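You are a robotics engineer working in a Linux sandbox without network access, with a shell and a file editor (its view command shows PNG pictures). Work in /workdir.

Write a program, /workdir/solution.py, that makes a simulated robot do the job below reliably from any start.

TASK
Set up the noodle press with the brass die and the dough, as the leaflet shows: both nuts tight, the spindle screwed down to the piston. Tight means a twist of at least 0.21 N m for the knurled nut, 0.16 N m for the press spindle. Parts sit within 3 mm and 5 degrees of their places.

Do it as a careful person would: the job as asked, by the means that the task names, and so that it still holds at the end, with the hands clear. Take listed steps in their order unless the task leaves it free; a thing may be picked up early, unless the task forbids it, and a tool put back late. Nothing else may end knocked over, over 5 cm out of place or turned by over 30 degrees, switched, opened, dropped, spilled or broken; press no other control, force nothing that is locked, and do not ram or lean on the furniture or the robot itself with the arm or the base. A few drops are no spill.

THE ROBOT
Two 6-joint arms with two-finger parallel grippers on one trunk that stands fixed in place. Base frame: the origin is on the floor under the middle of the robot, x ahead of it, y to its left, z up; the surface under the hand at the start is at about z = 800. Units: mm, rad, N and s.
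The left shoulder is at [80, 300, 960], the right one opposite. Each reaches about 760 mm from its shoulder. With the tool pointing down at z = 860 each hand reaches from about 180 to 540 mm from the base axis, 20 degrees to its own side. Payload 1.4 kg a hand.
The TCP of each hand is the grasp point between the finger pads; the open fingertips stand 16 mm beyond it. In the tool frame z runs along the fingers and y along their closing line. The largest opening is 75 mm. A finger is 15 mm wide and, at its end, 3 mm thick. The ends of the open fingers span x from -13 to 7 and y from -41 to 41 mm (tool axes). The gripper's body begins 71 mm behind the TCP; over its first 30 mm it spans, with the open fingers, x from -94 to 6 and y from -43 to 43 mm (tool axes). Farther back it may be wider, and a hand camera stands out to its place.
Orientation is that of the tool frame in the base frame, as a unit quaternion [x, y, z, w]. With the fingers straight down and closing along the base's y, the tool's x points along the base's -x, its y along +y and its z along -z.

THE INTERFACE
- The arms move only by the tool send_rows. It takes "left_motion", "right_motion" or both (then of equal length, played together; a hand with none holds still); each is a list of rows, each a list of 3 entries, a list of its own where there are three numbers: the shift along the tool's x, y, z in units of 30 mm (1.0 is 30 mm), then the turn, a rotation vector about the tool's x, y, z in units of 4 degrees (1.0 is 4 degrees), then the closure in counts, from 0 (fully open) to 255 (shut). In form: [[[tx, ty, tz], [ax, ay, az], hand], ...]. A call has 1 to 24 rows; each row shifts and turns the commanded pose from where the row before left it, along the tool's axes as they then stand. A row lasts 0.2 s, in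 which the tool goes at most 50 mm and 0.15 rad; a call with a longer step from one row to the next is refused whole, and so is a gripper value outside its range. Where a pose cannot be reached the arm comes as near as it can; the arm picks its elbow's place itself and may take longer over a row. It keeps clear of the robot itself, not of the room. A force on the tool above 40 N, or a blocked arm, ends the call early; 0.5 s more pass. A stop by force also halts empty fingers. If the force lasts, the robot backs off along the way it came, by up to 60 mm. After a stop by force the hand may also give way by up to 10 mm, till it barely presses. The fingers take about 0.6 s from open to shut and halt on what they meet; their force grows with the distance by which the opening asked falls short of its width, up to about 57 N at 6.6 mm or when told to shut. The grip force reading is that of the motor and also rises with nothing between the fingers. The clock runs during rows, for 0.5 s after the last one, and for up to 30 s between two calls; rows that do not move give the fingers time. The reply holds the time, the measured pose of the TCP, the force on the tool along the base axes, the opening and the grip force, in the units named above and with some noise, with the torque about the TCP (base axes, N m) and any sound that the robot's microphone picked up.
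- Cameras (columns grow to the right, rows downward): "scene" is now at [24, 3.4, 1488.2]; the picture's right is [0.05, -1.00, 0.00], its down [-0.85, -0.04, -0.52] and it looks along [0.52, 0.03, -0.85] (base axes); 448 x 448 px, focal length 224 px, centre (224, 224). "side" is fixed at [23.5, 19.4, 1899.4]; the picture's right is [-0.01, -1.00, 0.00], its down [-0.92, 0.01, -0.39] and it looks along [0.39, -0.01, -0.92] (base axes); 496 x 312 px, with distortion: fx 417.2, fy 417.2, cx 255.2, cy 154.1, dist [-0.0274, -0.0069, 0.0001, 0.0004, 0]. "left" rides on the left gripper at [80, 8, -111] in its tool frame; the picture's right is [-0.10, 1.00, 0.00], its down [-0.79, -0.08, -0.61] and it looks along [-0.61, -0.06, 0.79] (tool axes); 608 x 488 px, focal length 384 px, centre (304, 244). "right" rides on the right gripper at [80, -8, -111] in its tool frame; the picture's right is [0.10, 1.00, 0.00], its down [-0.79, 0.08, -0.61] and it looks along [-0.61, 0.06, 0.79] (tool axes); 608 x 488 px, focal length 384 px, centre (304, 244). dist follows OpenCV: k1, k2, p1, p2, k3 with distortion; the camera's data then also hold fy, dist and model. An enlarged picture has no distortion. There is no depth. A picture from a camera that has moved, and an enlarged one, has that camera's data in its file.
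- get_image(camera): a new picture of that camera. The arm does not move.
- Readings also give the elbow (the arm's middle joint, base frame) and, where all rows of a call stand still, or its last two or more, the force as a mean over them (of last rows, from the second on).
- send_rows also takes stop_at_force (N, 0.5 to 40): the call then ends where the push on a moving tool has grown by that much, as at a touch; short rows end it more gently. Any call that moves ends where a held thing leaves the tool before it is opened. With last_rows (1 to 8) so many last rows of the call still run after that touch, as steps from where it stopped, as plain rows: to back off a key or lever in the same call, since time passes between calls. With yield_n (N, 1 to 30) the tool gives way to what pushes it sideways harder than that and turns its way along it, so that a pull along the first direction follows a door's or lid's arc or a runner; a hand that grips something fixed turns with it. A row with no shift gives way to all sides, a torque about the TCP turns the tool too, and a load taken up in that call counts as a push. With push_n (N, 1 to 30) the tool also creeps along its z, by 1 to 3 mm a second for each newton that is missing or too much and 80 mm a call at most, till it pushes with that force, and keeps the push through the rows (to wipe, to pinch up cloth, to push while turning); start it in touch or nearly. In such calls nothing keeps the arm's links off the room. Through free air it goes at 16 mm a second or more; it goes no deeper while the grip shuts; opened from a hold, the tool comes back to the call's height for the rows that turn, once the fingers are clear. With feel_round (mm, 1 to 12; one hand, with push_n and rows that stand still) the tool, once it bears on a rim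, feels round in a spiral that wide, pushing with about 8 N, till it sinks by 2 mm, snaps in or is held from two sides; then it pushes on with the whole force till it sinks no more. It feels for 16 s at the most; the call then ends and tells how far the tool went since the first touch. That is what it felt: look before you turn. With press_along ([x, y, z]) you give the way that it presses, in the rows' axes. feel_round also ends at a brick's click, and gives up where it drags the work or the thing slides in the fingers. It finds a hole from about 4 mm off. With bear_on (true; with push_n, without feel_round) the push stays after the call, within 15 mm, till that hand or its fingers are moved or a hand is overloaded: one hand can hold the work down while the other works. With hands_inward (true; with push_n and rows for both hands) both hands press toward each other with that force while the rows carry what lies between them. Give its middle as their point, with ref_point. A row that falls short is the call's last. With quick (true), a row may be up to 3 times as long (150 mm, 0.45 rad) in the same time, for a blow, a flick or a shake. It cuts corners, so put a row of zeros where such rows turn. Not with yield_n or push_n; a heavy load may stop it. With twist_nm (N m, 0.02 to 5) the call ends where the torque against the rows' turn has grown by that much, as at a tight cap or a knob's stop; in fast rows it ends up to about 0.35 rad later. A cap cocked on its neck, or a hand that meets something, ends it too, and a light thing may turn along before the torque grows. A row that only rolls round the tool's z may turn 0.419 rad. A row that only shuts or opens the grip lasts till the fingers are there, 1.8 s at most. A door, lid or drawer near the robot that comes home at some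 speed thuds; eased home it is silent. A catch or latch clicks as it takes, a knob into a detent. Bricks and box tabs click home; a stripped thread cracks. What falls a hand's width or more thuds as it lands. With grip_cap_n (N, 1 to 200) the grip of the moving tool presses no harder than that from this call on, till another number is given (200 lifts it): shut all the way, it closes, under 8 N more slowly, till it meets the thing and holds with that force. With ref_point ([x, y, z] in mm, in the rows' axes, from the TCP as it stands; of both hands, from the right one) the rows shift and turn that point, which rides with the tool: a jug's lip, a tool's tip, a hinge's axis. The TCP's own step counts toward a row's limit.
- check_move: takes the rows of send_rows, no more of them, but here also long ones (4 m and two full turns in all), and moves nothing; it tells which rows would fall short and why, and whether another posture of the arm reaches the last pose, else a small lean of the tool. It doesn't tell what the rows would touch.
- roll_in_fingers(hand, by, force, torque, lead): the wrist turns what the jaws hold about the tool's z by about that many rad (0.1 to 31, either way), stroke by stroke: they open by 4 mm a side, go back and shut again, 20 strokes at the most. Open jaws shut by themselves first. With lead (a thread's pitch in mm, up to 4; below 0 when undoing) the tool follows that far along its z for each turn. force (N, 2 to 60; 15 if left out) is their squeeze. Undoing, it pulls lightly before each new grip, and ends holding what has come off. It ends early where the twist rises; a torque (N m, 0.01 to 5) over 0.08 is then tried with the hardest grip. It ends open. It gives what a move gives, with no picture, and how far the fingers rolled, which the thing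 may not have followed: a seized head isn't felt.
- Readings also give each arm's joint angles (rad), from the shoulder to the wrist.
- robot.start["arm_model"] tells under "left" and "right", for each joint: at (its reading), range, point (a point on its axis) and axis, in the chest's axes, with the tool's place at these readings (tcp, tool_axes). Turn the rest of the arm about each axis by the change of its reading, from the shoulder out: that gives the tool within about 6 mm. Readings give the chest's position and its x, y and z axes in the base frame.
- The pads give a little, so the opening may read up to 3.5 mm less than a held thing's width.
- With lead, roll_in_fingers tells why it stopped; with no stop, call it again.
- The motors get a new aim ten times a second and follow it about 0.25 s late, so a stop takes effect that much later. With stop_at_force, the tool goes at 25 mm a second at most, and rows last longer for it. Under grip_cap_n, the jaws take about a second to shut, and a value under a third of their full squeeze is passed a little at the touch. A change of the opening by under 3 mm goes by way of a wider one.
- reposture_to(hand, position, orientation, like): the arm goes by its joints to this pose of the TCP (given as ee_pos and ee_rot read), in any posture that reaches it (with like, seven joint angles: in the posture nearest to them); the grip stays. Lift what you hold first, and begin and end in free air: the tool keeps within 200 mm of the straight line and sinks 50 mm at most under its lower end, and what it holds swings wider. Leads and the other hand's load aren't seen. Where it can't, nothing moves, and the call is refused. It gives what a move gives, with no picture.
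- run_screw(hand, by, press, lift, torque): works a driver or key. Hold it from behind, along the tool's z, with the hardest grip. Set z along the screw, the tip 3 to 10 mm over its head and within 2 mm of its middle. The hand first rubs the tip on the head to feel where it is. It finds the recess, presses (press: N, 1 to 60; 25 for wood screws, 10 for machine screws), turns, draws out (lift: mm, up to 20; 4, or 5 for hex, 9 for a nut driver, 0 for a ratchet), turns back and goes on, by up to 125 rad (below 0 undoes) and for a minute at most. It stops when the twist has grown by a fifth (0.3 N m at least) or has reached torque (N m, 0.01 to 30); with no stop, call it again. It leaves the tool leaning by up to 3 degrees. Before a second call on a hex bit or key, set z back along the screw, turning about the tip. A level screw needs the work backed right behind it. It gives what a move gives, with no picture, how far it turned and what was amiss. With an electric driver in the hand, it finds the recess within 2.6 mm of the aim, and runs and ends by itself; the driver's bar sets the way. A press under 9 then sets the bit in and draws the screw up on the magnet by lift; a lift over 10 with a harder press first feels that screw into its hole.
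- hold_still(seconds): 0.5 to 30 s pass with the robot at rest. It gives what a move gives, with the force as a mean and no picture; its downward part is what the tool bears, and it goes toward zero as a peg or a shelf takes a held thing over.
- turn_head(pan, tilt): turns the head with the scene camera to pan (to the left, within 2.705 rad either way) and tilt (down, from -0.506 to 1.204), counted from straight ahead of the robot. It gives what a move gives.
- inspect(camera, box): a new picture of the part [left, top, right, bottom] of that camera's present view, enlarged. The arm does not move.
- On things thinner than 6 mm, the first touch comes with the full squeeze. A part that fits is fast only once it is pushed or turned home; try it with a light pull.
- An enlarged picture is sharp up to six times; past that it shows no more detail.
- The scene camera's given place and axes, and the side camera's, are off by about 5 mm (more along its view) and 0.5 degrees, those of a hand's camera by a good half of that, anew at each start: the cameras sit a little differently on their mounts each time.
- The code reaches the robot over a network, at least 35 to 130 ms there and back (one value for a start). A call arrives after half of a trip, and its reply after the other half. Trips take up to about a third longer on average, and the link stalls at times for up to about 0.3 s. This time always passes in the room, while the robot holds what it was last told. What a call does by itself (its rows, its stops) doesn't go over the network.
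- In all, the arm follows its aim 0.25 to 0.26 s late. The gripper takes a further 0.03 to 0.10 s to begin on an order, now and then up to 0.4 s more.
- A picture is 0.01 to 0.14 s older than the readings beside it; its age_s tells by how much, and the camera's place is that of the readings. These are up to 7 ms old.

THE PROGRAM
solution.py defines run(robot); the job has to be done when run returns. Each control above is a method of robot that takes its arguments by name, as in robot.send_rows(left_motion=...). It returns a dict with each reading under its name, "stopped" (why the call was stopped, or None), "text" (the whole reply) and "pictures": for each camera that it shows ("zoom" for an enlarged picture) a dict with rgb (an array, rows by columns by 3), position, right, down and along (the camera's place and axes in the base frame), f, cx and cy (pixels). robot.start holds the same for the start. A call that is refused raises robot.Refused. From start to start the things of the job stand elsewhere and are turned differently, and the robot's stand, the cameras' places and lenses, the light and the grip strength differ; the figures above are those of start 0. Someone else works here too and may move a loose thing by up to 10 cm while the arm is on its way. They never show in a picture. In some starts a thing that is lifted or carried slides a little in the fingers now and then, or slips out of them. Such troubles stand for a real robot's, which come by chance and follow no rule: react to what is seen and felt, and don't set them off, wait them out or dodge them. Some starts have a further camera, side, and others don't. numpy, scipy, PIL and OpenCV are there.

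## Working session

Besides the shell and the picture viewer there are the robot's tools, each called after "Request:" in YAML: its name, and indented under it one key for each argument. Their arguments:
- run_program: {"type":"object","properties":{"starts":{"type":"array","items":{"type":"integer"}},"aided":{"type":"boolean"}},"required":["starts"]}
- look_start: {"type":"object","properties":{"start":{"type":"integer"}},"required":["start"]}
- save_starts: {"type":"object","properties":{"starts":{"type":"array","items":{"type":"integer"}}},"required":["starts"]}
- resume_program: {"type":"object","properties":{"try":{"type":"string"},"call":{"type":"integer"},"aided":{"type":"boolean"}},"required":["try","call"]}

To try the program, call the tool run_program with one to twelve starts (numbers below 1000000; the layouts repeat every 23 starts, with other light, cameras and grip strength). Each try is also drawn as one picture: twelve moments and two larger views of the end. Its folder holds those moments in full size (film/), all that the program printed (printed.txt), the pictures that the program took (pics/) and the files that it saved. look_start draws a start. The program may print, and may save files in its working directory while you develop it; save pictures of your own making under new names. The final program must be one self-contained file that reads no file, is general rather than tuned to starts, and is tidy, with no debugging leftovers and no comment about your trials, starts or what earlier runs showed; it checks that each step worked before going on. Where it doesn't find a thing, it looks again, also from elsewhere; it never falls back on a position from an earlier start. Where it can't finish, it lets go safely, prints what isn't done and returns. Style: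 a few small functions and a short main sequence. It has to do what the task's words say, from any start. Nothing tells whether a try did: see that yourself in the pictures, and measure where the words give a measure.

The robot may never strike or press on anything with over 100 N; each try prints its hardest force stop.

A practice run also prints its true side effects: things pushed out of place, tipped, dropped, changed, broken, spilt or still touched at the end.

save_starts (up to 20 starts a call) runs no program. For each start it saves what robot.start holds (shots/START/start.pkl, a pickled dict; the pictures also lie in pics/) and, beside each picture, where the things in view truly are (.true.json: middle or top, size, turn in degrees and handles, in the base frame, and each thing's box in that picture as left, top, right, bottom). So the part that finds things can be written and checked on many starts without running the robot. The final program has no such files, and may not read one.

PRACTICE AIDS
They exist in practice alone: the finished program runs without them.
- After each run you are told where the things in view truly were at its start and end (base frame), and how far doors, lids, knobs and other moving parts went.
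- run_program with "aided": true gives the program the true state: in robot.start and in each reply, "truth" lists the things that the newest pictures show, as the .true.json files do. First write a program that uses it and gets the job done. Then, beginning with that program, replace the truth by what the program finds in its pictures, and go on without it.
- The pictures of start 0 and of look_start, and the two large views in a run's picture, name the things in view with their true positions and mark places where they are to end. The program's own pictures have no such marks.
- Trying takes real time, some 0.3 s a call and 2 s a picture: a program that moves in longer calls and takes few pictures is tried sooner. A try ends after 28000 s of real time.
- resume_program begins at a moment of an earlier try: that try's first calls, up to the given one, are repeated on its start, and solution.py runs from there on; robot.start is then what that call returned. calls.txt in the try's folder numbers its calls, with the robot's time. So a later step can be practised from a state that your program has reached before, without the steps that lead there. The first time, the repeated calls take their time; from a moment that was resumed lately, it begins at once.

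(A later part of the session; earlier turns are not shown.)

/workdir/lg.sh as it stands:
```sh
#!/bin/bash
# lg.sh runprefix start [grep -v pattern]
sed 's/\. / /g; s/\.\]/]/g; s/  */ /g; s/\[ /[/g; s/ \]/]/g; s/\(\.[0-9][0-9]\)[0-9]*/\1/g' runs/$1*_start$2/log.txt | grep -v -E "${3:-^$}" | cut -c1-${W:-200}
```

```bash
cd /workdir; cat src/i_skills.py src/j_screw.py src/k_job.py
```

```text
# ---------------------------------------------------------------- taking and placing

SLIDE = spread(4, 4, 6, 3)              # how far a part may slide in the fingers


class Seat:
    """A part's place on the stand."""

    def __init__(self, stand, kind, x=0.):
        self.stand, self.spot = stand, frame((x, 0, 0))
        self.touch, self.release, self.rest = SEATS[kind]

    def pose(self, height):
        return raised(self.stand.pose() @ self.spot, height)

    def level(self, part):
        return part.pose()[2, 3] - self.stand.pose()[2, 3]


def readings(arm, tool):
    q, room = arm.angles(tool)
    if room[0] < -.1:
        raise Failed(f'the {arm.name} hand cannot reach')
    return q[0]


def open_round(arm, part, gap):
    arm.grip(min(GRIPS[part.kind][1] + gap, 75))


def sight(cell, arm, part, place):
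    """Looks at a part and its place on the stand, from the hand and from the side."""
    watchers = [None] * (part.kind == 'spindle') + [cell.arms[arm is cell.arms[0]]]
    seen = [cell.look(arm, part, *cell.press(), stray=SLIDE)]
    if not any(seen + [cell.watch(watcher, part, place, SLIDE) for watcher in watchers]):
        raise Failed(f'the {part.name} or the stand is not where it was')


def observe(cell, arm, part):
    """Looks at a part that is about to be gripped."""
    if part.parent is cell.parts['stand']:
        return sight(cell, arm, part, part.middle())
    upright = tilt(part.pose()) < 1
    part.loosen(spread(1, .2, 0, .5) if upright else np.array([1, .2, 1, 0, DEG, 0]))
    if not cell.look(arm, part, stray=spread(4, 0, 0, 4) if upright else SLIDE):
        part.missed.append(part.middle())
        part.parent = None
        raise Failed(f'the {part.name} is not where it was')


def lower(arm, tool, tolerance=2.):
    """Brings the fingertips to the height that they have in a pose."""
    before = np.inf
    for attempt in range(6):
        height = (apply(arm.pose(), TIP) - apply(tool, TIP))[2]
        if abs(height) < tolerance * (1 + .1 * attempt):
            break
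        if 6 < before < height + 2 or arm.rise(-height if height > 0 else 8 - height):
            raise Failed(f'something is in the way of the {arm.name} hand')
        before = height if attempt and height > 0 else np.inf


def approach(cell, arm, part, hold):
    """Brings the open fingers down round a part, looking until they are over it."""
    above = apply(part.pose(), part.corners())[:, 2].max() - apply(part.pose() @ hold, TIP)[2] + 14
    cell.travel(arm, arm.above(readings(arm, part.pose() @ hold), above), 25)
    for down in (False, True):
        for attempt in range(4):
            if down:
                lower(arm, part.pose() @ hold)
            observe(cell, arm, part)
            if arm.offset(part.pose() @ hold, [TIP])[0] < 1.8 + down + .4 * attempt:
                break
            arm.line_up(part.pose() @ hold, [TIP], 1.5)


def take(cell, arm, part, hold):
    """Picks a part up with the given grasp."""
    _, width, force = GRIPS[part.kind]
    if part.kind == 'spindle' and abs(hold[0, 1]) < .5:
        width = 16
    lowest = apply(part.pose() @ hold, [TIP, TIP - (9.5, 0, 0)])[:, 2].min() - cell.table.pose()[2, 3]
    hold = inv(part.pose()) @ raised(part.pose() @ hold, max(0, 4.5 - lowest))
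    part.grasps.append((arm, (part.pose() @ hold)[:3, 2]))
    cell.use(arm)
    open_round(arm, part, 30)
    cell.travel(arm, cell.vantage(arm, part.middle(), 230, readings(arm, part.pose() @ hold), [part]))
    observe(cell, arm, part)
    approach(cell, arm, part, hold)
    for opening in (width + 4, 0):                      # a quick close could tip the part over
        arm.grip(opening, force)
    if not -5 < arm.opening - width < 3:
        raise Failed(f'the grip on the {part.name} missed')
    seen = inv(arm.pose()) @ part.pose()
    seen[1, 3] = 0
    part.put(arm, arm.pose() @ seen, spread(1.5, 1, 2, 2 * (part.kind in RESTS)))
    arm.held = part
    arm.glide(raised(arm.pose(), 55 if part.kind == 'spindle' else 30), 10)
    if not cell.look(arm, part, stray=SLIDE) and not cell.look(arm, part, stray=3 * SLIDE):
        raise Failed(f'the {part.name} sits badly in the hand')
    part.grasps.pop()


def set_down(cell, arm, pose):
    """Puts the held part down on the table."""
    part = arm.held
    cell.travel(arm, arm.above(readings(arm, pose @ inv(part.value)), 20), 25)
    cell.look(arm, part, stray=SLIDE)
    arm.glide(raised(pose @ inv(part.value), 12))
    arm.rise(pose[2, 3] - part.pose()[2, 3] - 3, speed=4, free=False)
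    open_round(arm, part, 25)
    suppose(cell, part, frame((*part.pose()[:2, 3], pose[2, 3]), pose[:3, :3]))
    arm.held = None
    arm.glide(raised(arm.pose(), 45))


def put_aside(cell, arm):
    """Sets the held part down, upright or on its side, wherever there is room for it and the hand."""
    part = arm.held
    lean = np.arctan2(-part.value[0, 2], -part.value[2, 2])
    leans = [lean] * (part.kind != 'spindle') + [lean - np.pi / 2] * (part.kind in TOPPLED)
    turns = [leaning(azimuth, lean) @ part.value[:3, :3] for lean in leans for azimuth in AZIMUTHS[::2]]
    poses = np.array([frame(spot - (part.corners() @ R[2]).min() * UP, R)
                      for spot in free_spots(cell, part) for R in turns])
    q, room = arm.angles(poses @ inv(part.value))
    merit = np.min([cell.clearance(arm, q, arm.opening + 25, load=False), 50 * room.clip(max=.25),
                    cell.gaps(apply(poses, part.corners()), [part]).min(1)], 0)
    set_down(cell, arm, poses[(merit + 3 * poses[:, 2, 2]).argmax()])
    part.parent = None


def hover(cell, arm, part, seat):
    """Brings the held part just over its place."""
    holes = {'yoke': [(-POST, 0, 0), (POST, 0, 0), (0, 16, 0)],
             'spindle': [(0, 0, 0), (0, 0, 20)]}.get(part.kind, [(0, 0, 0)])

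    def tool():
        return seat.pose(seat.touch) @ inv(part.value)

    for height in (40, 11) if norm(arm.pose()[:3, 3] - tool()[:3, 3]) > 30 else (11,):
        cell.travel(arm, arm.above(readings(arm, tool()), height), height)
        part.loosen(spread(1, 1, 1.5, 1))
        sight(cell, arm, part, seat.pose(seat.touch)[:3, 3])
    for attempt in range(4):
        if arm.offset(tool(), apply(part.value, holes))[0] < .8 + .15 * attempt:
            break
        arm.line_up(tool(), apply(part.value, holes), .6)
        sight(cell, arm, part, seat.pose(seat.touch)[:3, 3])


def highest(part, seat):
    """The level of the higher side of a part's foot."""
    foot = part.corners()[part.corners()[:, 2] < .1]
    return seat.level(part) + (foot @ part.pose()[2, :3]).max()


def insert(cell, arm, part, seat):
    """Puts the held part into its place and lets go."""
    depth = min(seat.touch - seat.release, 6)
    for _ in range(3):
        hover(cell, arm, part, seat)
        centre = arm.q
        arm.rise(seat.touch - depth - 3 - seat.level(part), speed=4, free=False)
        for radius in (2, 5, 8):
            if seat.level(part) > seat.touch - .6 * depth:
                arm.wiggle(centre, radius)
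        part.loosen(spread(.7, .7, 1.5, .5))
        sight(cell, arm, part, seat.pose(seat.touch)[:3, 3])
        if highest(part, seat) < seat.touch - depth / 3:
            break
        arm.rise(14)
    else:
        raise Failed(f'the {part.name} does not go in')
    if seat.level(part) > seat.release + 2:
        arm.rise(seat.release - seat.level(part), speed=6, free=False)
    open_round(arm, part, RELEASE)
    part.put(seat.stand, seat.pose(seat.rest), spread(1, 1, 1, 1))
    arm.held = None
    arm.rise(35, 12)


# ---------------------------------------------------------------- screwing

STROKE_TWIST = .3                       # ends a stroke, N m
PULL = 20                               # a part that has taken holds the hand when it is sent up so far
MARGIN = .27                            # the twist read must pass the tight one by this: the joints rub


def arc(tool, axis, angle, sink=0., step=7 * DEG):
    """The poses of a tool that swings about an upright axis and sinks meanwhile."""
    shares = np.linspace(0, 1, int(abs(angle) / step) + 2)[1:]
    return [frame(axis - sink * s * UP) @ turned(angle * s) @ frame(-axis) @ tool for s in shares]


def swing(arm, poses, **options):
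    """Swings the hand along an arc. Returns why it stopped, if it did, and how far it turned."""
    start = arm.pose()
    stopped = arm.follow(arm.angles(poses, arm.q)[0], **options)
    return stopped, rotvec(arm.pose()[:3, :3] @ start[:3, :3].T)[2]


def note_on_thread(part, seat, level, angle):
    """Notes that a part stands on its thread at this level and heading."""
    pose, spindle = seat.pose(level), part.kind == 'spindle'
    part.put(seat.stand, pose @ turned(angle - heading(pose)), spread(.4, .8, .3 + spindle, 3 * spindle))


def start_thread(cell, arm, part, seat):
    """Sets the held part on its thread, turns it under light pressure until a pull shows that it
    has taken, and lets go."""
    for attempt in range(4):
        hover(cell, arm, part, seat)
        centre, axis = arm.q, seat.pose(0)[:3, 3]
        arm.rise(seat.touch - 8 - seat.level(part), speed=4, free=False)
        if attempt:
            arm.wiggle(centre, 1.5 * attempt)
        swing(arm, arc(raised(arm.pose(), -5), axis, -30 * DEG, step=3 * DEG), free=False, twist_nm=STROKE_TWIST)
        level = seat.level(part)
        arm.rise(PULL, speed=4, free=False)
        risen = seat.level(part) - level
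        part.loosen(spread(.7, 1.5, 1.5, .5))
        sight(cell, arm, part, seat.pose(seat.touch)[:3, 3])
        if risen < PULL / 4 and seat.level(part) < seat.touch + 5 and norm((part.pose()[:3, 3] - axis)[:2]) < 4:
            arm.resync()
            open_round(arm, part, 19)
            note_on_thread(part, seat, seat.level(part), heading(part.pose()))
            arm.held = None
            arm.rise(35, 12)
            return sight(cell, arm, part, part.middle())
        swing(arm, arc(arm.pose(), axis, 35 * DEG, -3, 4 * DEG), free=False, twist_nm=2 * STROKE_TWIST)
        arm.rise(10, free=False)
    raise Failed(f'the {part.name} does not take on its thread')


def strain(arm, axis, target, span):
    """Turns on in small steps until the twist read about the axis reaches the target.
    Returns the highest twist and how far the hand turned."""
    start, peak = arm.pose(), 0.
    for pose in arc(start, axis, -span, step=1.5 * DEG):
        swing(arm, [pose], free=False)
        peak = max(peak, (arm.torque + np.cross(arm.pose()[:3, 3] - axis, arm.force) / 1000)[2])
        if peak >= target:
            break
    angle = rotvec(arm.pose()[:3, :3] @ start[:3, :3].T)[2]
    arm.resync()
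    return peak, angle


def tighten(cell, part, seat):
    """Turns a part down its thread, stroke by stroke, until it is measured to be tight."""
    (pitch, tight), nut = THREADS[part.kind], part.kind == 'nut'
    arm, lean, first, last = plan_strokes(cell, part)

    def azimuth():                      # the spindle's handle is gripped squarely, lengthwise or across
        return first if nut else first + 10 * DEG - (first + 10 * DEG - heading(part.pose())) % (np.pi / 2)

    def tool(angle):
        return frame(seat.pose(seat.level(part))[:3, 3]) @ grasp(part.kind, angle, lean)

    cell.use(arm)
    open_round(arm, part, 19)
    approach(cell, arm, part, inv(part.pose()) @ tool(azimuth()))
    lefts, stopped, strained = [], None, 0
    window = int(4 * np.pi / (first - last))            # strokes in two turns
    for stroke in range(4 * window + 10):
        start, axis, left = azimuth(), seat.pose(0)[:3, 3], seat.level(part) - seat.rest
        down, peak = left < .5 + pitch / 2, 0.
        lefts.append(left)
        if not down and stroke >= window and lefts[-window - 1] - left < pitch / 2:
            break
        arm.grip(0, GRIPS[part.kind][2])
        if arm.opening < 10:
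            raise Failed(f'the grip on the {part.name} missed')
        if stopped or (down and stroke > 3 and lefts[-4] - left < pitch / 10):
            peak, angle = strain(arm, axis, tight + MARGIN, (40 if nut else 12) * DEG)
            stopped, strained = None, strained + down
        else:
            poses = arc(tool(start), axis, last - start, pitch * (start - last) / (2 * np.pi),
                        (3.5 if left < .2 + pitch / 3 else 7) * DEG)
            stopped, angle = swing(arm, poses, free=False, twist_nm=STROKE_TWIST)
        open_round(arm, part, 19)
        if peak >= tight + MARGIN * (1 if strained < 3 else .6):
            if not down:
                break
            return arm.rise(35, 12)
        note_on_thread(part, seat, seat.level(part) + pitch * angle / (2 * np.pi), heading(part.pose()) + angle)
        for lift in (3, 9):                             # the fingertips may have sunk to the yoke
            now = start + (np.arctan2(*arm.pose()[1::-1, 2]) - start + np.pi) % (2 * np.pi) - np.pi
            if not swing(arm, arc(raised(tool(now), lift), axis, azimuth() - now, lift))[0]:
                break
        sight(cell, arm, part, part.middle())
        lower(arm, tool(azimuth()), 3)
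    raise Failed(f'the {part.name} does not go down tight')


# ---------------------------------------------------------------- the job

STEPS = ('die', 'barrel', 'dough', 'piston', 'yoke', 'nut', 'second nut', 'spindle')


def seat_of(cell, part):
    """A part's place; the nuts take the studs as they lie, left and right."""
    stand = cell.parts['stand']
    if part.kind != 'nut':
        return Seat(stand, part.kind)
    other = cell.parts['second nut' if part.name == 'nut' else 'nut']
    if part.parent is stand:
        side = part.value[0, 3]
    elif other.parent is stand:
        side = -other.value[0, 3]
    else:
        side = stand.pose()[1, 0] * (part.pose()[1, 3] - (other if other.known else stand).pose()[1, 3])
    return Seat(stand, 'nut', np.copysign(POST, side))


def fetch(cell, part):
    """Finds a part and picks it up so that it can go to its seat. Returns the arm and the seat."""
    if not part.known:
        look_around(cell, part)
    seat = seat_of(cell, part)
    move, *later = plan_moves(cell, part, seat.pose(seat.release))
    if later:
        take(cell, move.arm, part, move.hold)
        set_down(cell, move.arm, move.goal)
        move = plan_moves(cell, part, seat.pose(seat.release))[0]
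        if move.goal[2, 3] < TABLE + 50:
            raise Failed(f'the {part.name} lies awkwardly')
    take(cell, move.arm, part, move.hold)
    seat.spot = inv(seat.stand.pose()) @ raised(move.goal, -seat.release)
    return move.arm, seat


def in_place(cell, part):
    """Looks from both sides and from above whether a part is in its seat or on its thread."""
    if part.parent is not cell.parts['stand']:
        return False
    if part.kind == 'dough':            # let go deep in the barrel; the piston's level will bear it out
        return True
    for arm in cell.arms:
        cell.park(arm)
    seat = seat_of(cell, part)
    part.loosen(SLIDE / 2)
    if not any([cell.watch(arm, part, part.middle(), SLIDE) for arm in (None, *cell.arms)]):
        part.parent = None
        return False
    top = (seat.touch if part.kind in THREADS else seat.rest) + (6 if part.kind == 'piston' else 3)
    return highest(part, seat) < top and norm(part.pose()[:2, 3] - seat.pose(0)[:2, 3]) < 3.5


def install(cell, part):
    """Brings one part to its place, from wherever it is, and screws it tight if it has a thread."""
    if not in_place(cell, part):
        survey(cell)
        arm, seat = fetch(cell, part)
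        (start_thread if part.kind in THREADS else insert)(cell, arm, part, seat)
        if part.kind not in THREADS and not in_place(cell, part):
            raise Failed(f'the {part.name} is not seated')
    if part.kind in THREADS:
        tighten(cell, part, seat_of(cell, part))


def clear_hands(cell):
    """Sets down what a hand holds, opens it and takes it aside."""
    for arm in cell.arms:
        if arm.held:
            arm.rise(25)
            put_aside(cell, arm)
        elif arm is cell.busy:
            arm.grip(min(arm.opening + 30, 75))
            arm.rise(40)
        cell.park(arm)


def persist(cell, step):
    """Tries a step several times; tells whether it was done."""
    for _ in range(6):
        try:
            step()
            return True
        except (Failed, cell.robot.Refused) as trouble:
            print('trouble:', trouble)
            try:
                clear_hands(cell)
            except (Failed, cell.robot.Refused) as more:
                print('trouble:', more)
    return False


def run(robot):
    cell = Cell(robot)
    for arm in cell.arms:
        arm.resync()
        arm.glide(frame((400, 300 * arm.side, 1050), leaning(0, 25 * DEG)), 40)
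    for done, name in enumerate(STEPS):
        if not persist(cell, lambda: install(cell, cell.parts[name])):
            print('not done:', ', '.join(STEPS[done:]))
            break
    persist(cell, lambda: clear_hands(cell))
```

```bash
cd /workdir; ls runs | tail -14; for s in 69 72 73 74 75 76 78 79 80 82 88 89; do echo "== $s"; W=150 ./lg.sh 024 $s | grep -E "PRINT|STRAIN|STOP|ASIDE" | tr '\n' ';' | cut -c1-1500; echo; done
```

```text
023_start64
023_start65
024_start69
024_start72
024_start73
024_start74
024_start75
024_start76
024_start78
024_start79
024_start80
024_start82
024_start88
024_start89
== 69
 92 #36 STOP stopped in row 11 (left hand): the held thing left the tool; the comma; 93 #37 PRINT trouble: the die slipped out; 522 #297 PRINT trouble: something is in the way of the right hand; 615 #351 STOP stopped in row 3 (right hand): the arm was blocked; the commanded pose; 618 #354 PRINT trouble: something is in the way of the right hand; 792 #444 PRINT trouble: the right hand cannot reach; 794 #445 ASIDE yoke; 1262 #682 STOP stopped in row 18 (left hand): the torque grew by the amount asked; th; 1263 #683 swing 35 did -55 M -0.01 STOP; 1276 #693 STRAIN 0.49 after -4 28.6; 1706 #871 STOP stopped in row 3 (right hand): the torque grew by the amount asked; th; 1707 #872 swing 29 did -4 M 0.05 STOP; 1735 #893 STRAIN 0.50 after -15 28.2; 1771 #920 STOP stopped in row 9 (right hand): the held thing left the tool; the comma; 1772 #921 PRINT trouble: the spindle slipped out; 2316 #1156 STOP stopped in row 12 (left hand): the torque grew by the amount asked; th; 2317 #1157 swing 26 did -39 M 0.27 STOP; 2328 #1165 STRAIN 0.51 after 0 55.8;

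== 72
 816 #412 STOP stopped in row 15 (right hand): the torque grew by the amount asked; t; 816 #413 swing 35 did -46 M 0.08 STOP; 836 #428 STRAIN 0.49 after -12 27.6; 1180 #588 STOP stopped in row 12 (right hand): the torque grew by the amount asked; t; 1181 #589 swing 35 did -38 M -0.01 STOP; 1203 #606 STRAIN 0.49 after -14 28.4; 1734 #837 STOP stopped in row 6 (right hand): the torque grew by the amount asked; th; 1734 #838 swing 14 did -25 M -0.06 STOP; 1751 #848 STRAIN 0.58 after -2 55.3;

== 73
 694 #350 PRINT trouble: the yoke does not go in; 696 #351 ASIDE yoke; 1201 #594 STOP stopped in row 8 (left hand): the torque grew by the amount asked; the; 1202 #595 swing 35 did -20 M -0.04 STOP; 1228 #615 STRAIN 0.52 after -18 27.5; 1336 #680 STOP stopped in row 13 (right hand): the torque grew by the amount asked; t; 1337 #681 swing 18 did -64 M -0.01 STOP; 1380 #714 STRAIN 0.11 after -39 28.6; 1606 #804 STOP stopped in row 24 (right hand): the torque grew by the amount asked; t; 1607 #805 swing 35 did -76 M 0.04 STOP; 1625 #818 STRAIN 0.54 after -8 28.6; 2080 #1020 STOP stopped in row 8 (right hand): the torque grew by the amount asked; th; 2081 #1021 swing 27 did -23 M -0.05 STOP; 2102 #1035 STRAIN 0.63 after -7 55.3;

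== 74
 255 #97 PRINT trouble: the die does not go in; 257 #98 ASIDE die; 730 #366 PRINT trouble: something is in the way of the left hand; 1182 #587 STOP stopped in row 12 (left hand): the torque grew by the amount asked; th; 1183 #588 swing 35 did -37 M 0.07 STOP; 1199 #600 STRAIN 0.55 after -7 28.0; 1727 #893 STOP stopped in row 11 (right hand): the torque grew by the amount asked; t; 1728 #894 swing 15 did -33 M -0.02 STOP; 1749 #911 STRAIN 0.52 after -14 29.0; 2170 #1100 STOP stopped in row 8 (right hand): the torque grew by the amount asked; th; 2171 #1101 swing 26 did -26 M -0.24 STOP; 2185 #1109 STRAIN 0.91 after -0 56.2;

== 75
 79 #27 PRINT trouble: the die is not where it was; 804 #419 STOP stopped in row 11 (right hand): the torque grew by the amount asked; t; 805 #420 swing 35 did -32 M -0.01 STOP; 828 #437 STRAIN 0.53 after -14 28.7; 1164 #591 STOP stopped in row 14 (left hand): the torque grew by the amount asked; th; 1165 #592 swing 35 did -45 M 0.00 STOP; 1183 #606 STRAIN 0.51 after -11 28.8; 1717 #846 STOP stopped in row 7 (right hand): the torque grew by the amount asked; th; 1718 #847 swing 25 did -24 M 0.06 STOP; 1737 #859 STRAIN 0.79 after -5 56.0;

== 76
 255 #140 PRINT trouble: the dough is not where it was; 606 #349 PRINT trouble: something is in the way of the right hand; 1058 #590 STOP stopped in row 7 (right hand): the torque grew by the amount asked; th; 1058 #591 swing 15 did -20 M 0.03 STOP; 1077 #607 STRAIN 0.51 after -12 28.8; 1401 #763 STOP stopped in row 11 (right hand): the torque grew by the amount asked; t; 1402 #764 swing 35 did -34 M 0.09 STOP; 1416 #774 STRAIN 0.51 after -4 28.0; 1829 #966 STOP stopped in row 4 (right hand): the torque grew by the amount asked; th; 1830 #967 swing 14 did -9 M 0.07 STOP; 1854 #983 STRAIN 0.13 after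 -12 55.9; 1946 #1022 STOP stopped in row 10 (right hand): the torque grew by the amount asked; t; 1947 #1023 swing 25 did -31 M -0.19 STOP; 1964 #1033 STRAIN 0.74 after -2 56.1; 1965 #1034 PRINT trouble: the spindle does not go down tight; 2062 #1071 STOP stopped in row 1 (right hand): the held thing left the tool; the comma; 2063 #1072 PRINT trouble: the grip on the spindle missed; 2130 #1100 STOP stopped in row 3 (right hand): the torque grew by the amount asked; th; 2131 #1101 swing 9 did -6 M -0.20 STOP; 2146 #1111 STRAIN 0.50 after -0 55.8;

== 78
 307 #179 PRINT trouble: the piston is not where it was; 804 #413 STOP stopped in row 13 (right hand): the torque grew by the amount asked; t; 805 #414 swing 35 did -39 M 0.05 STOP; 827 #430 STRAIN 0.49 after -13 27.6; 1200 #600 STOP stopped in row 11 (right hand): the torque grew by the amount asked; t; 1201 #601 swing 29 did -33 M -0.03 STOP; 1225 #619 STRAIN 0.49 after -16 27.4; 1652 #812 STOP stopped in row 6 (right hand): the torque grew by the amount asked; th; 1653 #813 swing 25 did -24 M 0.13 STOP; 1671 #824 STRAIN 0.71 after -0 55.8;

== 79
 78 #27 PRINT trouble: the die is not where it was; 861 #448 STOP stopped in row 6 (left hand): the torque grew by the amount asked; the; 862 #449 swing 32 did -99 M 0.14 STOP; 878 #460 STRAIN 0.56 after -6 28.6; 1246 #638 STOP stopped in row 24 (right hand): the torque grew by the amount asked; t; 1247 #639 swing 32 did -81 M 0.03 STOP; 1268 #655 STRAIN 0.52 after -13 27.7; 1301 #680 STOP stopped in row 9 (right hand): the held thing left the tool; the comma; 1302 #681 PRINT trouble: the spindle slipped out; 1555 #813 PRINT trouble: something is in the way of the left hand; 1594 #831 PRINT trouble: something is in the way of the left hand; 1881 #945 STOP stopped in row 7 (left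 hand): the torque grew by the amount asked; the; 1882 #946 swing 13 did -35 M 0.18 STOP; 1895 #956 STRAIN 0.70 after 0 15.8;

== 80
 795 #397 STOP stopped in row 17 (left hand): the torque grew by the amount asked; th; 796 #398 swing 35 did -54 M 0.04 STOP; 817 #412 STRAIN 0.54 after -10 27.7; 1143 #560 STOP stopped in row 13 (right hand): the torque grew by the amount asked; t; 1144 #561 swing 35 did -39 M -0.07 STOP; 1167 #580 STRAIN 0.50 after -17 27.1; 1598 #786 STOP stopped in row 4 (right hand): the torque grew by the amount asked; th; 1599 #787 swing 26 did -7 M -0.13 STOP; 1620 #803 STRAIN 0.79 after -10 55.6;

== 82
 376 #203 PRINT trouble: something is in the way of the right hand; 942 #474 STOP stopped in row 10 (left hand): the torque grew by the amount asked; th; 943 #475 swing 35 did -31 M 0.09 STOP; 961 #488 STRAIN 0.48 after -8 28.1; 1294 #646 STOP stopped in row 12 (right hand): the torque grew by the amount asked; t; 1294 #647 swing 35 did -38 M -0.01 STOP; 1313 #661 STRAIN 0.49 after -10 28.5; 1731 #852 STOP stopped in row 6 (right hand): the torque grew by the amount asked; th; 1732 #853 swing 26 did -20 M -0.06 STOP; 1749 #866 STRAIN 0.84 after -6 55.5;

== 88
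 70 #23 PRINT trouble: the right hand finds no free way; 797 #420 STOP stopped in row 12 (right hand): the torque grew by the amount asked; t; 798 #421 swing 35 did -38 M 0.08 STOP; 814 #434 STRAIN 0.56 after -9 28.3; 1135 #584 STOP stopped in row 10 (right hand): the torque grew by the amount asked; t; 1136 #585 swing 35 did -31 M 0.09 STOP; 1154 #601 STRAIN 0.58 after -13 28.1; 1860 #927 STOP stopped in row 6 (right hand): the torque grew by the amount asked; th; 1861 #928 swing 26 did -21 M 0.05 STOP; 1880 #942 STRAIN 1.04 after -7 55.3;

== 89
 949 #486 STOP stopped in row 17 (right hand): the torque grew by the amount asked; t; 950 #487 swing 35 did -51 M -0.06 STOP; 970 #502 STRAIN 0.66 after -12 28.1; 1603 #876 STOP stopped in row 4 (left hand): the torque grew by the amount asked; the; 1603 #877 swing 12 did -8 M -0.03 STOP; 1617 #888 STRAIN 0.50 after -5 28.2; 1646 #913 PRINT trouble: the spindle is not where it was; 1674 #934 PRINT trouble: the spindle is not where it was; 2214 #1184 STOP stopped in row 8 (left hand): the torque grew by the amount asked; the; 2214 #1185 swing 25 did -23 M 0.32 STOP; 2229 #1193 STRAIN 0.90 after -0 15.8;
```

```bash
cd /workdir; cat dev/tail.py; cat build.py; cat dev/m8.py
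```

```text
# ================================================================ DEV
_print=print
import pickle,sys,types,time,base64,zlib,io,traceback
np.set_printoptions(precision=2,suppress=True,linewidth=170)
_LOG=[];_TXT=open('log.txt','w');_N=[0];_ST={}
def say(*a):
    print('%5.0f #%d'%(_ST.get('t',0),_N[0]),*a,file=_TXT,flush=True)
class Spy:
    def __init__(s,r): s._r=r; s.start=r.start; s.Refused=r.Refused
    def __getattr__(s,n):
        f=getattr(s._r,n)
        def g(**k):
            r=f(**k);_N[0]+=1;_ST['t']=r.get('time_s',_ST.get('t',0));_ST['reply']=r
            if 'push_n' in k or 'twist_nm' in k: _ST['felt']=[l for l in r['text'].split('\n') if not l.startswith(('left_','right_','time_s','chest','head'))]
            if r.get('truth'): _ST['truth']=r['truth']
            if r.get('pictures'): _ST['pic']=list(r['pictures'].values())[0]
            if r.get('stopped'): say('STOP',r['stopped'][:70])
            if 'heard' in r or 'sound' in r: say('SOUND',r.get('heard'),r.get('sound'))
            elif any(w in r.get('text','') for w in ('thud','click','crack')): say('TEXT',[l for l in r['text'].split('\n') if any(w in l for w in ('thud','click','crack'))])
            return r
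        return g
class _P(pickle.Pickler):
    def persistent_id(s,o):
        if isinstance(o,Spy): return 'robot'
        if isinstance(o,(type,types.FunctionType)) and globals().get(o.__name__) is o and o.__module__==Spy.__module__: return o.__name__
class _U(pickle.Unpickler):
    def persistent_load(s,i): return s.robot if i=='robot' else globals()[i]
    def find_class(s,m,n):
        if n=='_make': return _make
        return super().find_class(m,n)
def _make(c): return object.__new__(c)
def _reduce(s,o):
    if isinstance(o,(Cell,Belief,Node,Arm,Solid)): return _make,(type(o),),o.__dict__
    return NotImplemented
_P.reducer_override=_reduce
def _dumps(o):
    sys.modules.setdefault(_make.__module__,types.ModuleType(_make.__module__))._make=_make
    b=io.BytesIO();p=_P(b);pid=p.persistent_id;p.dump(o);return b.getvalue()
_P.persistent_id=lambda s,o,f=_P.persistent_id: None if o is _make else f(s,o)
def _loads(b,robot=None):
    u=_U(io.BytesIO(b));u.robot=robot;return u.load()
def checkpoint(cell,tag):
    cell.lenses={k:dict(f=v['f'],rgb=np.zeros(v['rgb'].shape[:2]+(0,))) for k,v in cell.lenses.items()}
    open(f'ck_{tag}.pkl','wb').write(_dumps((cell,_N[0])));say('CHECKPOINT',tag)
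def _draw(v,text,flip):
    im=np.ascontiguousarray(v.rgb[...,::-1])
    if hasattr(v,'last'):
        for u,w in zip(v.last[0].pixel,v.last[1]): cv2.circle(im,tuple(int(x) for x in u*8),6,(0,255,255) if w>.3 else (0,0,255),-1,cv2.LINE_AA,3)
    if flip: im=np.ascontiguousarray(im[::-1,::-1])
    cv2.putText(im,text,(3,14),0,.5,(255,0,255),1,cv2.LINE_AA);return im
def _last(v):
    v.wide=False
    if v.tries:
        v.last=min(v.tries[-2:],key=lambda t:abs(t[1].mean()-v.result[0]));v.wide=len(v.tries)>1 and v.last is v.tries[-1]
    v.tries=[]
_match=Cell.match
def _m(self,view,parts,*A,**K):
    if _ST.get('quiet'): q=_match(self,view,parts,*A,**K);view.tries=[];return q
    rel=lambda:[apply(inv(view.camera.pose()),p.pose()[:3,3]) for p in parts]
    state=_dumps(self) if _ST.get('keep') else None
    a=rel();q=_match(self,view,parts,*A,**K);_last(view);b=rel();names='+'.join(p.name for p in parts)
    cam=getattr(view.camera.parent,'name','scene');k=len(_LOG)
    say('  fit',k,cam[0],'f%d'%view.f,parts[0].name+'+'*(len(parts)>1),'q %.2f own %.2f'%view.result[:2],'z %.1f'%(norm(view.last[2]) if hasattr(view,'last') else -1)+'W'*view.wide,*[np.round(y-x,1) for x,y in zip(a[:2],b)],*view.result[3:])
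    cv2.imwrite('f%03d.jpg'%k,_draw(view,f'{k} {parts[0].name} {q:.2f}',cam!='scene'))
    _LOG.append(1)
    if state: pickle.dump(dict(state=state,pic=dict(rgb=view.rgb,f=view.f,cx=view.centre[0]+.5,cy=view.centre[1]+.5),cam=cam,parts=[p.name for p in parts]),open('s%03d.pkl'%k,'wb'))
    return q
Cell.match=_m
_line=Arm.line_up
def _s(self,tool,point,tol):
    n=_N[0];a=self.offset(tool,point)[0];_line(self,tool,point,tol)
    say('  line_up',_N[0]-n,a.round(1),'->',self.offset(tool,point)[0].round(1))
Arm.line_up=_s
_lower=lower
def lower(arm,tool,*a):
    n=_N[0];_lower(arm,tool,*a);say('  lower',_N[0]-n,(apply(arm.pose(),TIP)-apply(tool,TIP)).round(1))
NAMES={'leaflet':'leaflet','press stand':'stand','round noodle die':'die','flat noodle die':'spare die','press barrel':'barrel','rice dough roll':'dough','press piston':'piston','press yoke':'yoke','knurled nut':'nut','press spindle':'spindle','spindle block':'block','dough board':'board'}
def from_truth(cell):
    cell.view()
    for t in {(t['name'],t['name']=='knurled nut' and tuple(t['centre'])):t for t in cell.robot.start.get('truth',[])+_ST['truth']}.values():
        n=NAMES.get(t['name'])
        if not n: continue
        cell.footing.append(t['centre'][:2])
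        if n=='nut' and cell.parts[n].known: n='second nut'
        cell.parts[n].put(cell.table,frame((*t['centre'][:2],t['foot_top_z'][0]))@turned(t['yaw']*DEG),spread(4,0 if t['foot_top_z'][0]<802 else .7,2*(n=='spindle'),2 if n in('stand','yoke','spindle','block','board') else 0))
def run(robot):
    try: dev(Spy(robot))
    except Exception: say(traceback.format_exc());print('EXC')

_send=Arm.send
def _sd(self,aims,**k):
    r=_send(self,aims,**k)
    with open('joints.txt','a') as f: print(_N[0],self.side,*self.solve(self.aim,self.q)[0][0].round(4),*self.q.round(4),*self.force,*self.torque,file=f)
    return r
Arm.send=_sd
_grip=Arm.grip
def _g(self,o,*a,**k):
    _grip(self,o,*a,**k);say('  grip',o,'->',self.opening,_ST['reply'][self.name+'_gripper_force'],'F',self.force)
Arm.grip=_g
def truth(cell,*names):
    if 'truth' not in _ST: return
    cell.view();say('TRUTH',*[(t['name'][-5:],t['centre'][:2],t.get('yaw'),t.get('tilt'),t.get('foot_top_z')[0]) for t in _ST.get('truth',[]) if NAMES.get(t['name']) in names])

def print(*a,**k):
    if 'file' in k: return _print(*a,**k)
    _print(*a,**k);say('PRINT',*a)
def wrap(name,before=None,after=None):
    f=globals()[name]
    def g(*a,**k):
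        if before: before(*a,**k)
        r=f(*a,**k)
        if after: after(r,*a,**k)
        return r
    globals()[name]=g
def _off(cell,part):
    s=seat_of(cell,part);return (inv(s.pose(0))@part.pose())[:3,3].round(1),'tilt %.1f'%(tilt(part.pose())/DEG)
wrap('swing',after=lambda r,arm,poses,**k:'twist_nm' in k and say('  swing',len(poses),'did',round(r[1]/DEG),'M %.2f'%arm.torque[2],'STOP' if r[0] else ''))
wrap('strain',after=lambda r,arm,*a:say('STRAIN %.2f after %.0f'%(r[0],r[1]/DEG),arm.opening))
wrap('plan_strokes',after=lambda r,*a:say('STROKES',r[0].name,np.array(r[1:])/DEG))
wrap('plan_moves',after=lambda r,cell,part,goal:say('PLAN',part.name,*['%.2f %s %d'%(m.merit,m.arm.name,round(180-tilt(m.hold)/DEG)) for m in r],r[0].goal[:3,3].round() if len(r)>1 else ''))
wrap('in_place',after=lambda r,cell,part:part.parent is cell.parts['stand'] and say('PLACE',part.name,r,*_off(cell,part)))
wrap('install',before=lambda cell,part:checkpoint(cell,'%s_%d'%(part.name.replace(' ','_'),_N[0])),after=lambda r,cell,part:(say('DONE',part.name,*_off(cell,part)),truth(cell,part.kind)))
wrap('hover',after=lambda r,cell,arm,part,seat:(say('HOVER',*_off(cell,part)),truth(cell,part.kind) if part.kind in THREADS else 0))
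_rise=Arm.rise
def _r(s,h,*a,**k):
    z=s.pose()[2,3];r=_rise(s,h,*a,**k)
    if k.get('free') is False: say('  rise %.1f did %.1f'%(h,s.pose()[2,3]-z),s.force)
    return r
Arm.rise=_r
wrap('note_on_thread',before=lambda part,seat,level,angle:say('  level %.2f'%level))
wrap('put_aside',before=lambda cell,arm:say('ASIDE',arm.held.name))
wrap('look_around',before=lambda cell,part:say('LOOK AROUND',part.name))
_survey=survey;_mosaic=Cell.mosaic;_search=search
def _mo(self):
    v=_mosaic(self);pic=lambda v:dict(rgb=v.rgb,f=v.f,cx=v.centre[0]+.5,cy=v.centre[1]+.5);k=_ST['mo']=_ST.get('mo',-1)+1
    cv2.imwrite('mosaic%d.jpg'%k,v.rgb[...,::-1])
    if not k: pickle.dump(dict(state=_dumps(self),pic=pic(v),wide=pic(self.view())),open('mosaic.pkl','wb'))
    return v
Cell.mosaic=_mo
def search(cell,view,part,rests):
    r=_search(cell,view,part,rests);_ST.setdefault('found',[]).append('%s %d %s'%(part.name,r[0]*100,r[1][:2,3].round().astype(int)));return r
def survey(cell):
    _ST['quiet']=1;_ST['found']=[];t=time.process_time()
    try: _survey(cell)
    finally: _ST['quiet']=0;say('SURVEY %.0fs'%(time.process_time()-t),*_ST['found'],'unknown',[p.name for p in cell.parts.values() if not p.known])
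import sys,glob,base64,zlib
# build.py [dev-main.py [checkpoint.pkl]]
s=''.join(open(f).read() for f in sorted(glob.glob('/workdir/src/[a-z]_*.py')))
if len(sys.argv)>1:
    s+='\n_run=globals().get("run")\n'+open('/workdir/dev/tail.py').read()
    if len(sys.argv)>2: s+='CK=zlib.decompress(base64.b64decode(%r))\n'%base64.b64encode(zlib.compress(open(sys.argv[2],'rb').read()))
    s+=open(sys.argv[1]).read()
else: s=''.join(l for l in s.splitlines(True) if not any(w in l for w in('view.tries','self.tries','view.result')))
compile(s,'solution.py','exec');open('/workdir/solution.py','w').write(s)
def dev(robot): _run(robot)
```

```bash
cd /workdir; W=170 ./lg.sh 024 69 | awk '{n=substr($2,2)+0} n>=20 && n<=60' ; echo ------; W=170 ./lg.sh 024 69 | awk '{n=substr($2,2)+0} n>=275 && n<=450'
```

```text
 62 #20 fit 0 r f383 stand q 0.58 own 0.58 z 2.3 [-22.1 18.2 10.1]
 67 #22 fit 1 l f383 stand q 0.56 own 0.56 z 1.8 [4.6 -12.2 0.5]
 70 #23 grip 75 -> 74.9 0.1 F [-1.8 2.2 -2.5]
 73 #25 fit 2 l f383 die q 0.69 own 0.69 z 3.4 [-6.8 -1.5 0.9]
 76 #27 fit 3 l f383 die q 0.49 own 0.49 z 0.6 [-0.1 -0.1 0.9]
 79 #28 line_up 1 3.0 -> 1.0
 79 #29 fit 4 l f383 die q 0.49 own 0.49 z 1.2 [-1.1 -0.3 0.1]
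 81 #30 lower 1 [-0.7 -0.8 0.4]
 81 #31 fit 5 l f383 die q 0.41 own 0.41 z 1.0 [-0.6 0.7 0.6]
 83 #32 grip 64 -> 63.7 0.0 F [-1.4 -0.5 0.6]
 84 #33 grip 0 -> 58.9 32.6 F [0 0.8 3.2]
 86 #35 fit 6 l f383 die q 0.41 own 0.41 z 0.6 [0.3 0 0]
 92 #36 STOP stopped in row 11 (left hand): the held thing left the tool; the comma
 92 #36 SOUND thud None
 93 #37 PRINT trouble: the die slipped out
 94 #38 grip 30.0 -> 30.2 0.1 F [0 -0.1 -0.5]
 101 #41 CHECKPOINT die_41
 101 #50 SURVEY 9s die 67 [437 159] barrel 81 [500 206] unknown []
 101 #50 PLAN die 0.69 left 28 
 101 #51 fit 7 r f383 stand q 0.59 own 0.59 z 1.4 [-1.1 -0.2 -0.6]
 114 #52 grip 75 -> 74.1 0.0 F [1.2 -0.5 1.2]
 118 #54 fit 8 l f383 die q 0.57 own 0.57 z 1.5 [-1.6 2.8 0.9]
 121 #56 fit 9 l f383 die q 0.50 own 0.50 z 2.2 [1 3.3 0.4]
 123 #57 line_up 1 1.9 -> 0.8
 123 #58 fit 10 l f383 die q 0.45 own 0.45 z 0.2 [0.2 -0 -0.2]
 126 #59 lower 1 [-0.9 -1.8 0.2]
 126 #60 fit 11 l f383 die q 0.35 own 0.35 z 1.2 [-1.1 -0.1 -0]
------
 485 #275 fit 83 r f383 yoke q 0.48 own 0.48 z 3.2W [1.1 0.7 4]
 492 #278 line_up 3 13.1 -> 1.1
 492 #279 fit 84 r f383 yoke q 0.53 own 0.53 z 2.2W [0.9 -1.3 -1]
 502 #285 lower 6 [8.4 -3 4.2]
 502 #286 fit 85 r f383 yoke q 0.52 own 0.52 z 2.8 [-1.7 -1 -0.7]
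 519 #295 line_up 9 5.0 -> 5.8
 522 #297 PRINT trouble: something is in the way of the right hand
 523 #298 grip 75 -> 74.6 0.0 F [-4.2 1.9 3.8]
 529 #300 CHECKPOINT yoke_300
 529 #309 SURVEY 11s yoke 64 [496 -344] unknown []
 529 #309 PLAN yoke 0.88 right 46 
 529 #310 fit 86 l f383 stand+ q 0.52 own 0.54 z 1.1 [-0.1 0.1 0.1] [-0.1 0.1 0.1]
 544 #311 grip 56 -> 55.8 0.1 F [-0.2 -1 1]
 547 #313 fit 87 r f383 yoke q 0.47 own 0.47 z 4.2 [3.7 -3.2 -4.1]
 551 #315 fit 88 r f383 yoke q 0.59 own 0.59 z 3.0W [2.8 1.9 -0.9]
 569 #324 line_up 9 9.9 -> 4.9
 569 #325 fit 89 r f383 yoke q 0.56 own 0.56 z 1.5 [-0.4 0.1 -1.9]
 586 #334 line_up 9 4.4 -> 4.3
 586 #335 fit 90 r f383 yoke q 0.56 own 0.56 z 1.2 [-0.9 1 -0.5]
 604 #344 line_up 9 3.4 -> 53.0
 604 #345 fit 91 r f383 yoke q 0.51 own 0.51 z 2.3 [-2.5 1.2 0.5]
 615 #351 STOP stopped in row 3 (right hand): the arm was blocked; the commanded pose
 616 #352 line_up 7 51.0 -> 104.1
 618 #354 PRINT trouble: something is in the way of the right hand
 619 #355 grip 75 -> 74.6 0.0 F [-11.2 4.1 1.5]
 626 #357 CHECKPOINT yoke_357
 626 #366 SURVEY 3s unknown []
 626 #366 PLAN yoke 0.79 right 28 
 626 #367 fit 92 l f383 stand+ q 0.53 own 0.52 z 2.0 [-0.5 -0 -0.1] [-0.4 -0.1 -0.1]
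 632 #368 grip 56 -> 55.5 0.1 F [-0.3 -1 1.8]
 636 #370 fit 93 r f383 yoke q 0.55 own 0.55 z 2.6 [-2.2 -1.7 -1.7]
 639 #372 fit 94 r f383 yoke q 0.49 own 0.49 z 1.0 [0.6 -0.2 -0.4]
 645 #375 line_up 3 6.8 -> 1.8
 645 #376 fit 95 r f383 yoke q 0.55 own 0.55 z 0.8 [-0.4 -0.4 -0.2]
 648 #377 line_up 1 2.3 -> 1.5
 648 #378 fit 96 r f383 yoke q 0.56 own 0.56 z 0.5 [0.1 -0.2 0.3]
 654 #382 lower 4 [-1.8 1.5 1.1]
 654 #383 fit 97 r f383 yoke q 0.58 own 0.58 z 1.8 [0.8 -1.3 -0.1]
 656 #384 grip 30 -> 29.8 0.7 F [0 -1.5 1.4]
 657 #385 grip 0 -> 24.7 56.8 F [0.6 0 3.3]
 659 #387 fit 98 r f383 yoke q 0.64 own 0.64 z 1.4 [-0.2 -0.1 1.4]
 666 #389 fit 99 r f383 yoke+ q 0.50 own 0.46 z 2.7 [0.2 -0.1 0.4] [0.4 3.1 1.4]
 666 #390 fit 100 l f1405 yoke+ q 0.50 own 0.52 z 2.8W [-0.4 -3.2 0.4] [-0.6 -0.6 0.2]
 671 #392 fit 101 r f383 yoke+ q 0.49 own 0.48 z 4.0 [0 0.6 -0.6] [1.2 3.5 0.7]
 671 #393 fit 102 l f1397 yoke+ q 0.50 own 0.47 z 1.2W [-1.1 1.1 0.3] [-0.1 -0.2 0.3]
 696 #402 line_up 9 9.0 -> 9.6
 696 #403 fit 103 r f383 yoke+ q 0.47 own 0.34 z 3.8W [0.5 -0.8 3.3] [2 -0.2 -1.6]
 696 #404 fit 104 l f1449 yoke+ q 0.49 own 0.45 z 2.7 [0.3 0.5 0.3] [0 -0.3 0.3]
 719 #413 line_up 9 14.0 -> 5.0
 719 #414 fit 105 r f383 yoke+ q 0.52 own 0.54 z 1.7W [-0.3 -1.3 0.6] [2.1 1.2 0.2]
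 719 #415 fit 106 l f1440 yoke+ q 0.51 own 0.46 z 2.3 [-0.2 -0.5 0] [0 -0.1 0]
 740 #424 line_up 9 6.5 -> 1.3
 740 #425 fit 107 r f383 yoke+ q 0.55 own 0.56 z 1.5W [-0.3 0.4 -0.2] [-0.5 1.8 -0.2]
 740 #426 fit 108 l f1414 yoke+ q 0.48 own 0.48 z 2.2 [-0.3 0.7 0.2] [-0.1 0.1 0.2]
 764 #435 line_up 9 1.6 -> 5.4
 764 #436 fit 109 r f383 yoke+ q 0.54 own 0.53 z 4.2W [-0 -0.1 -0.4] [1.5 0.4 1.2]
 764 #437 fit 110 l f1486 yoke+ q 0.45 own 0.51 z 1.1W [-0.2 -0.6 0.2] [0.1 -0.1 0.2]
 764 #437 HOVER [5.2 -0.5 189.4] tilt 3.5
 770 #438 rise -8.4 did 0.7 [3 1.1 7.3]
 786 #442 fit 111 r f383 yoke+ q 0.47 own 0.52 z 3.8 [0.1 0.2 -0.3] [0.4 2.7 0.8]
 786 #443 fit 112 l f1498 yoke+ q 0.46 own 0.49 z 1.2W [-0.6 1.3 0.2] [-0 -0.1 0.2]
 792 #444 PRINT trouble: the right hand cannot reach
 794 #445 ASIDE yoke
 799 #447 fit 113 r f383 yoke q 0.55 own 0.55 z 2.9 [-0 0.5 -0.4]
 804 #449 rise -12.9 did -12.2 [-1.2 -1.2 -1.4]
 804 #450 grip 51 -> 50.9 0.1 F [-0.7 -0.7 -0.1]
```

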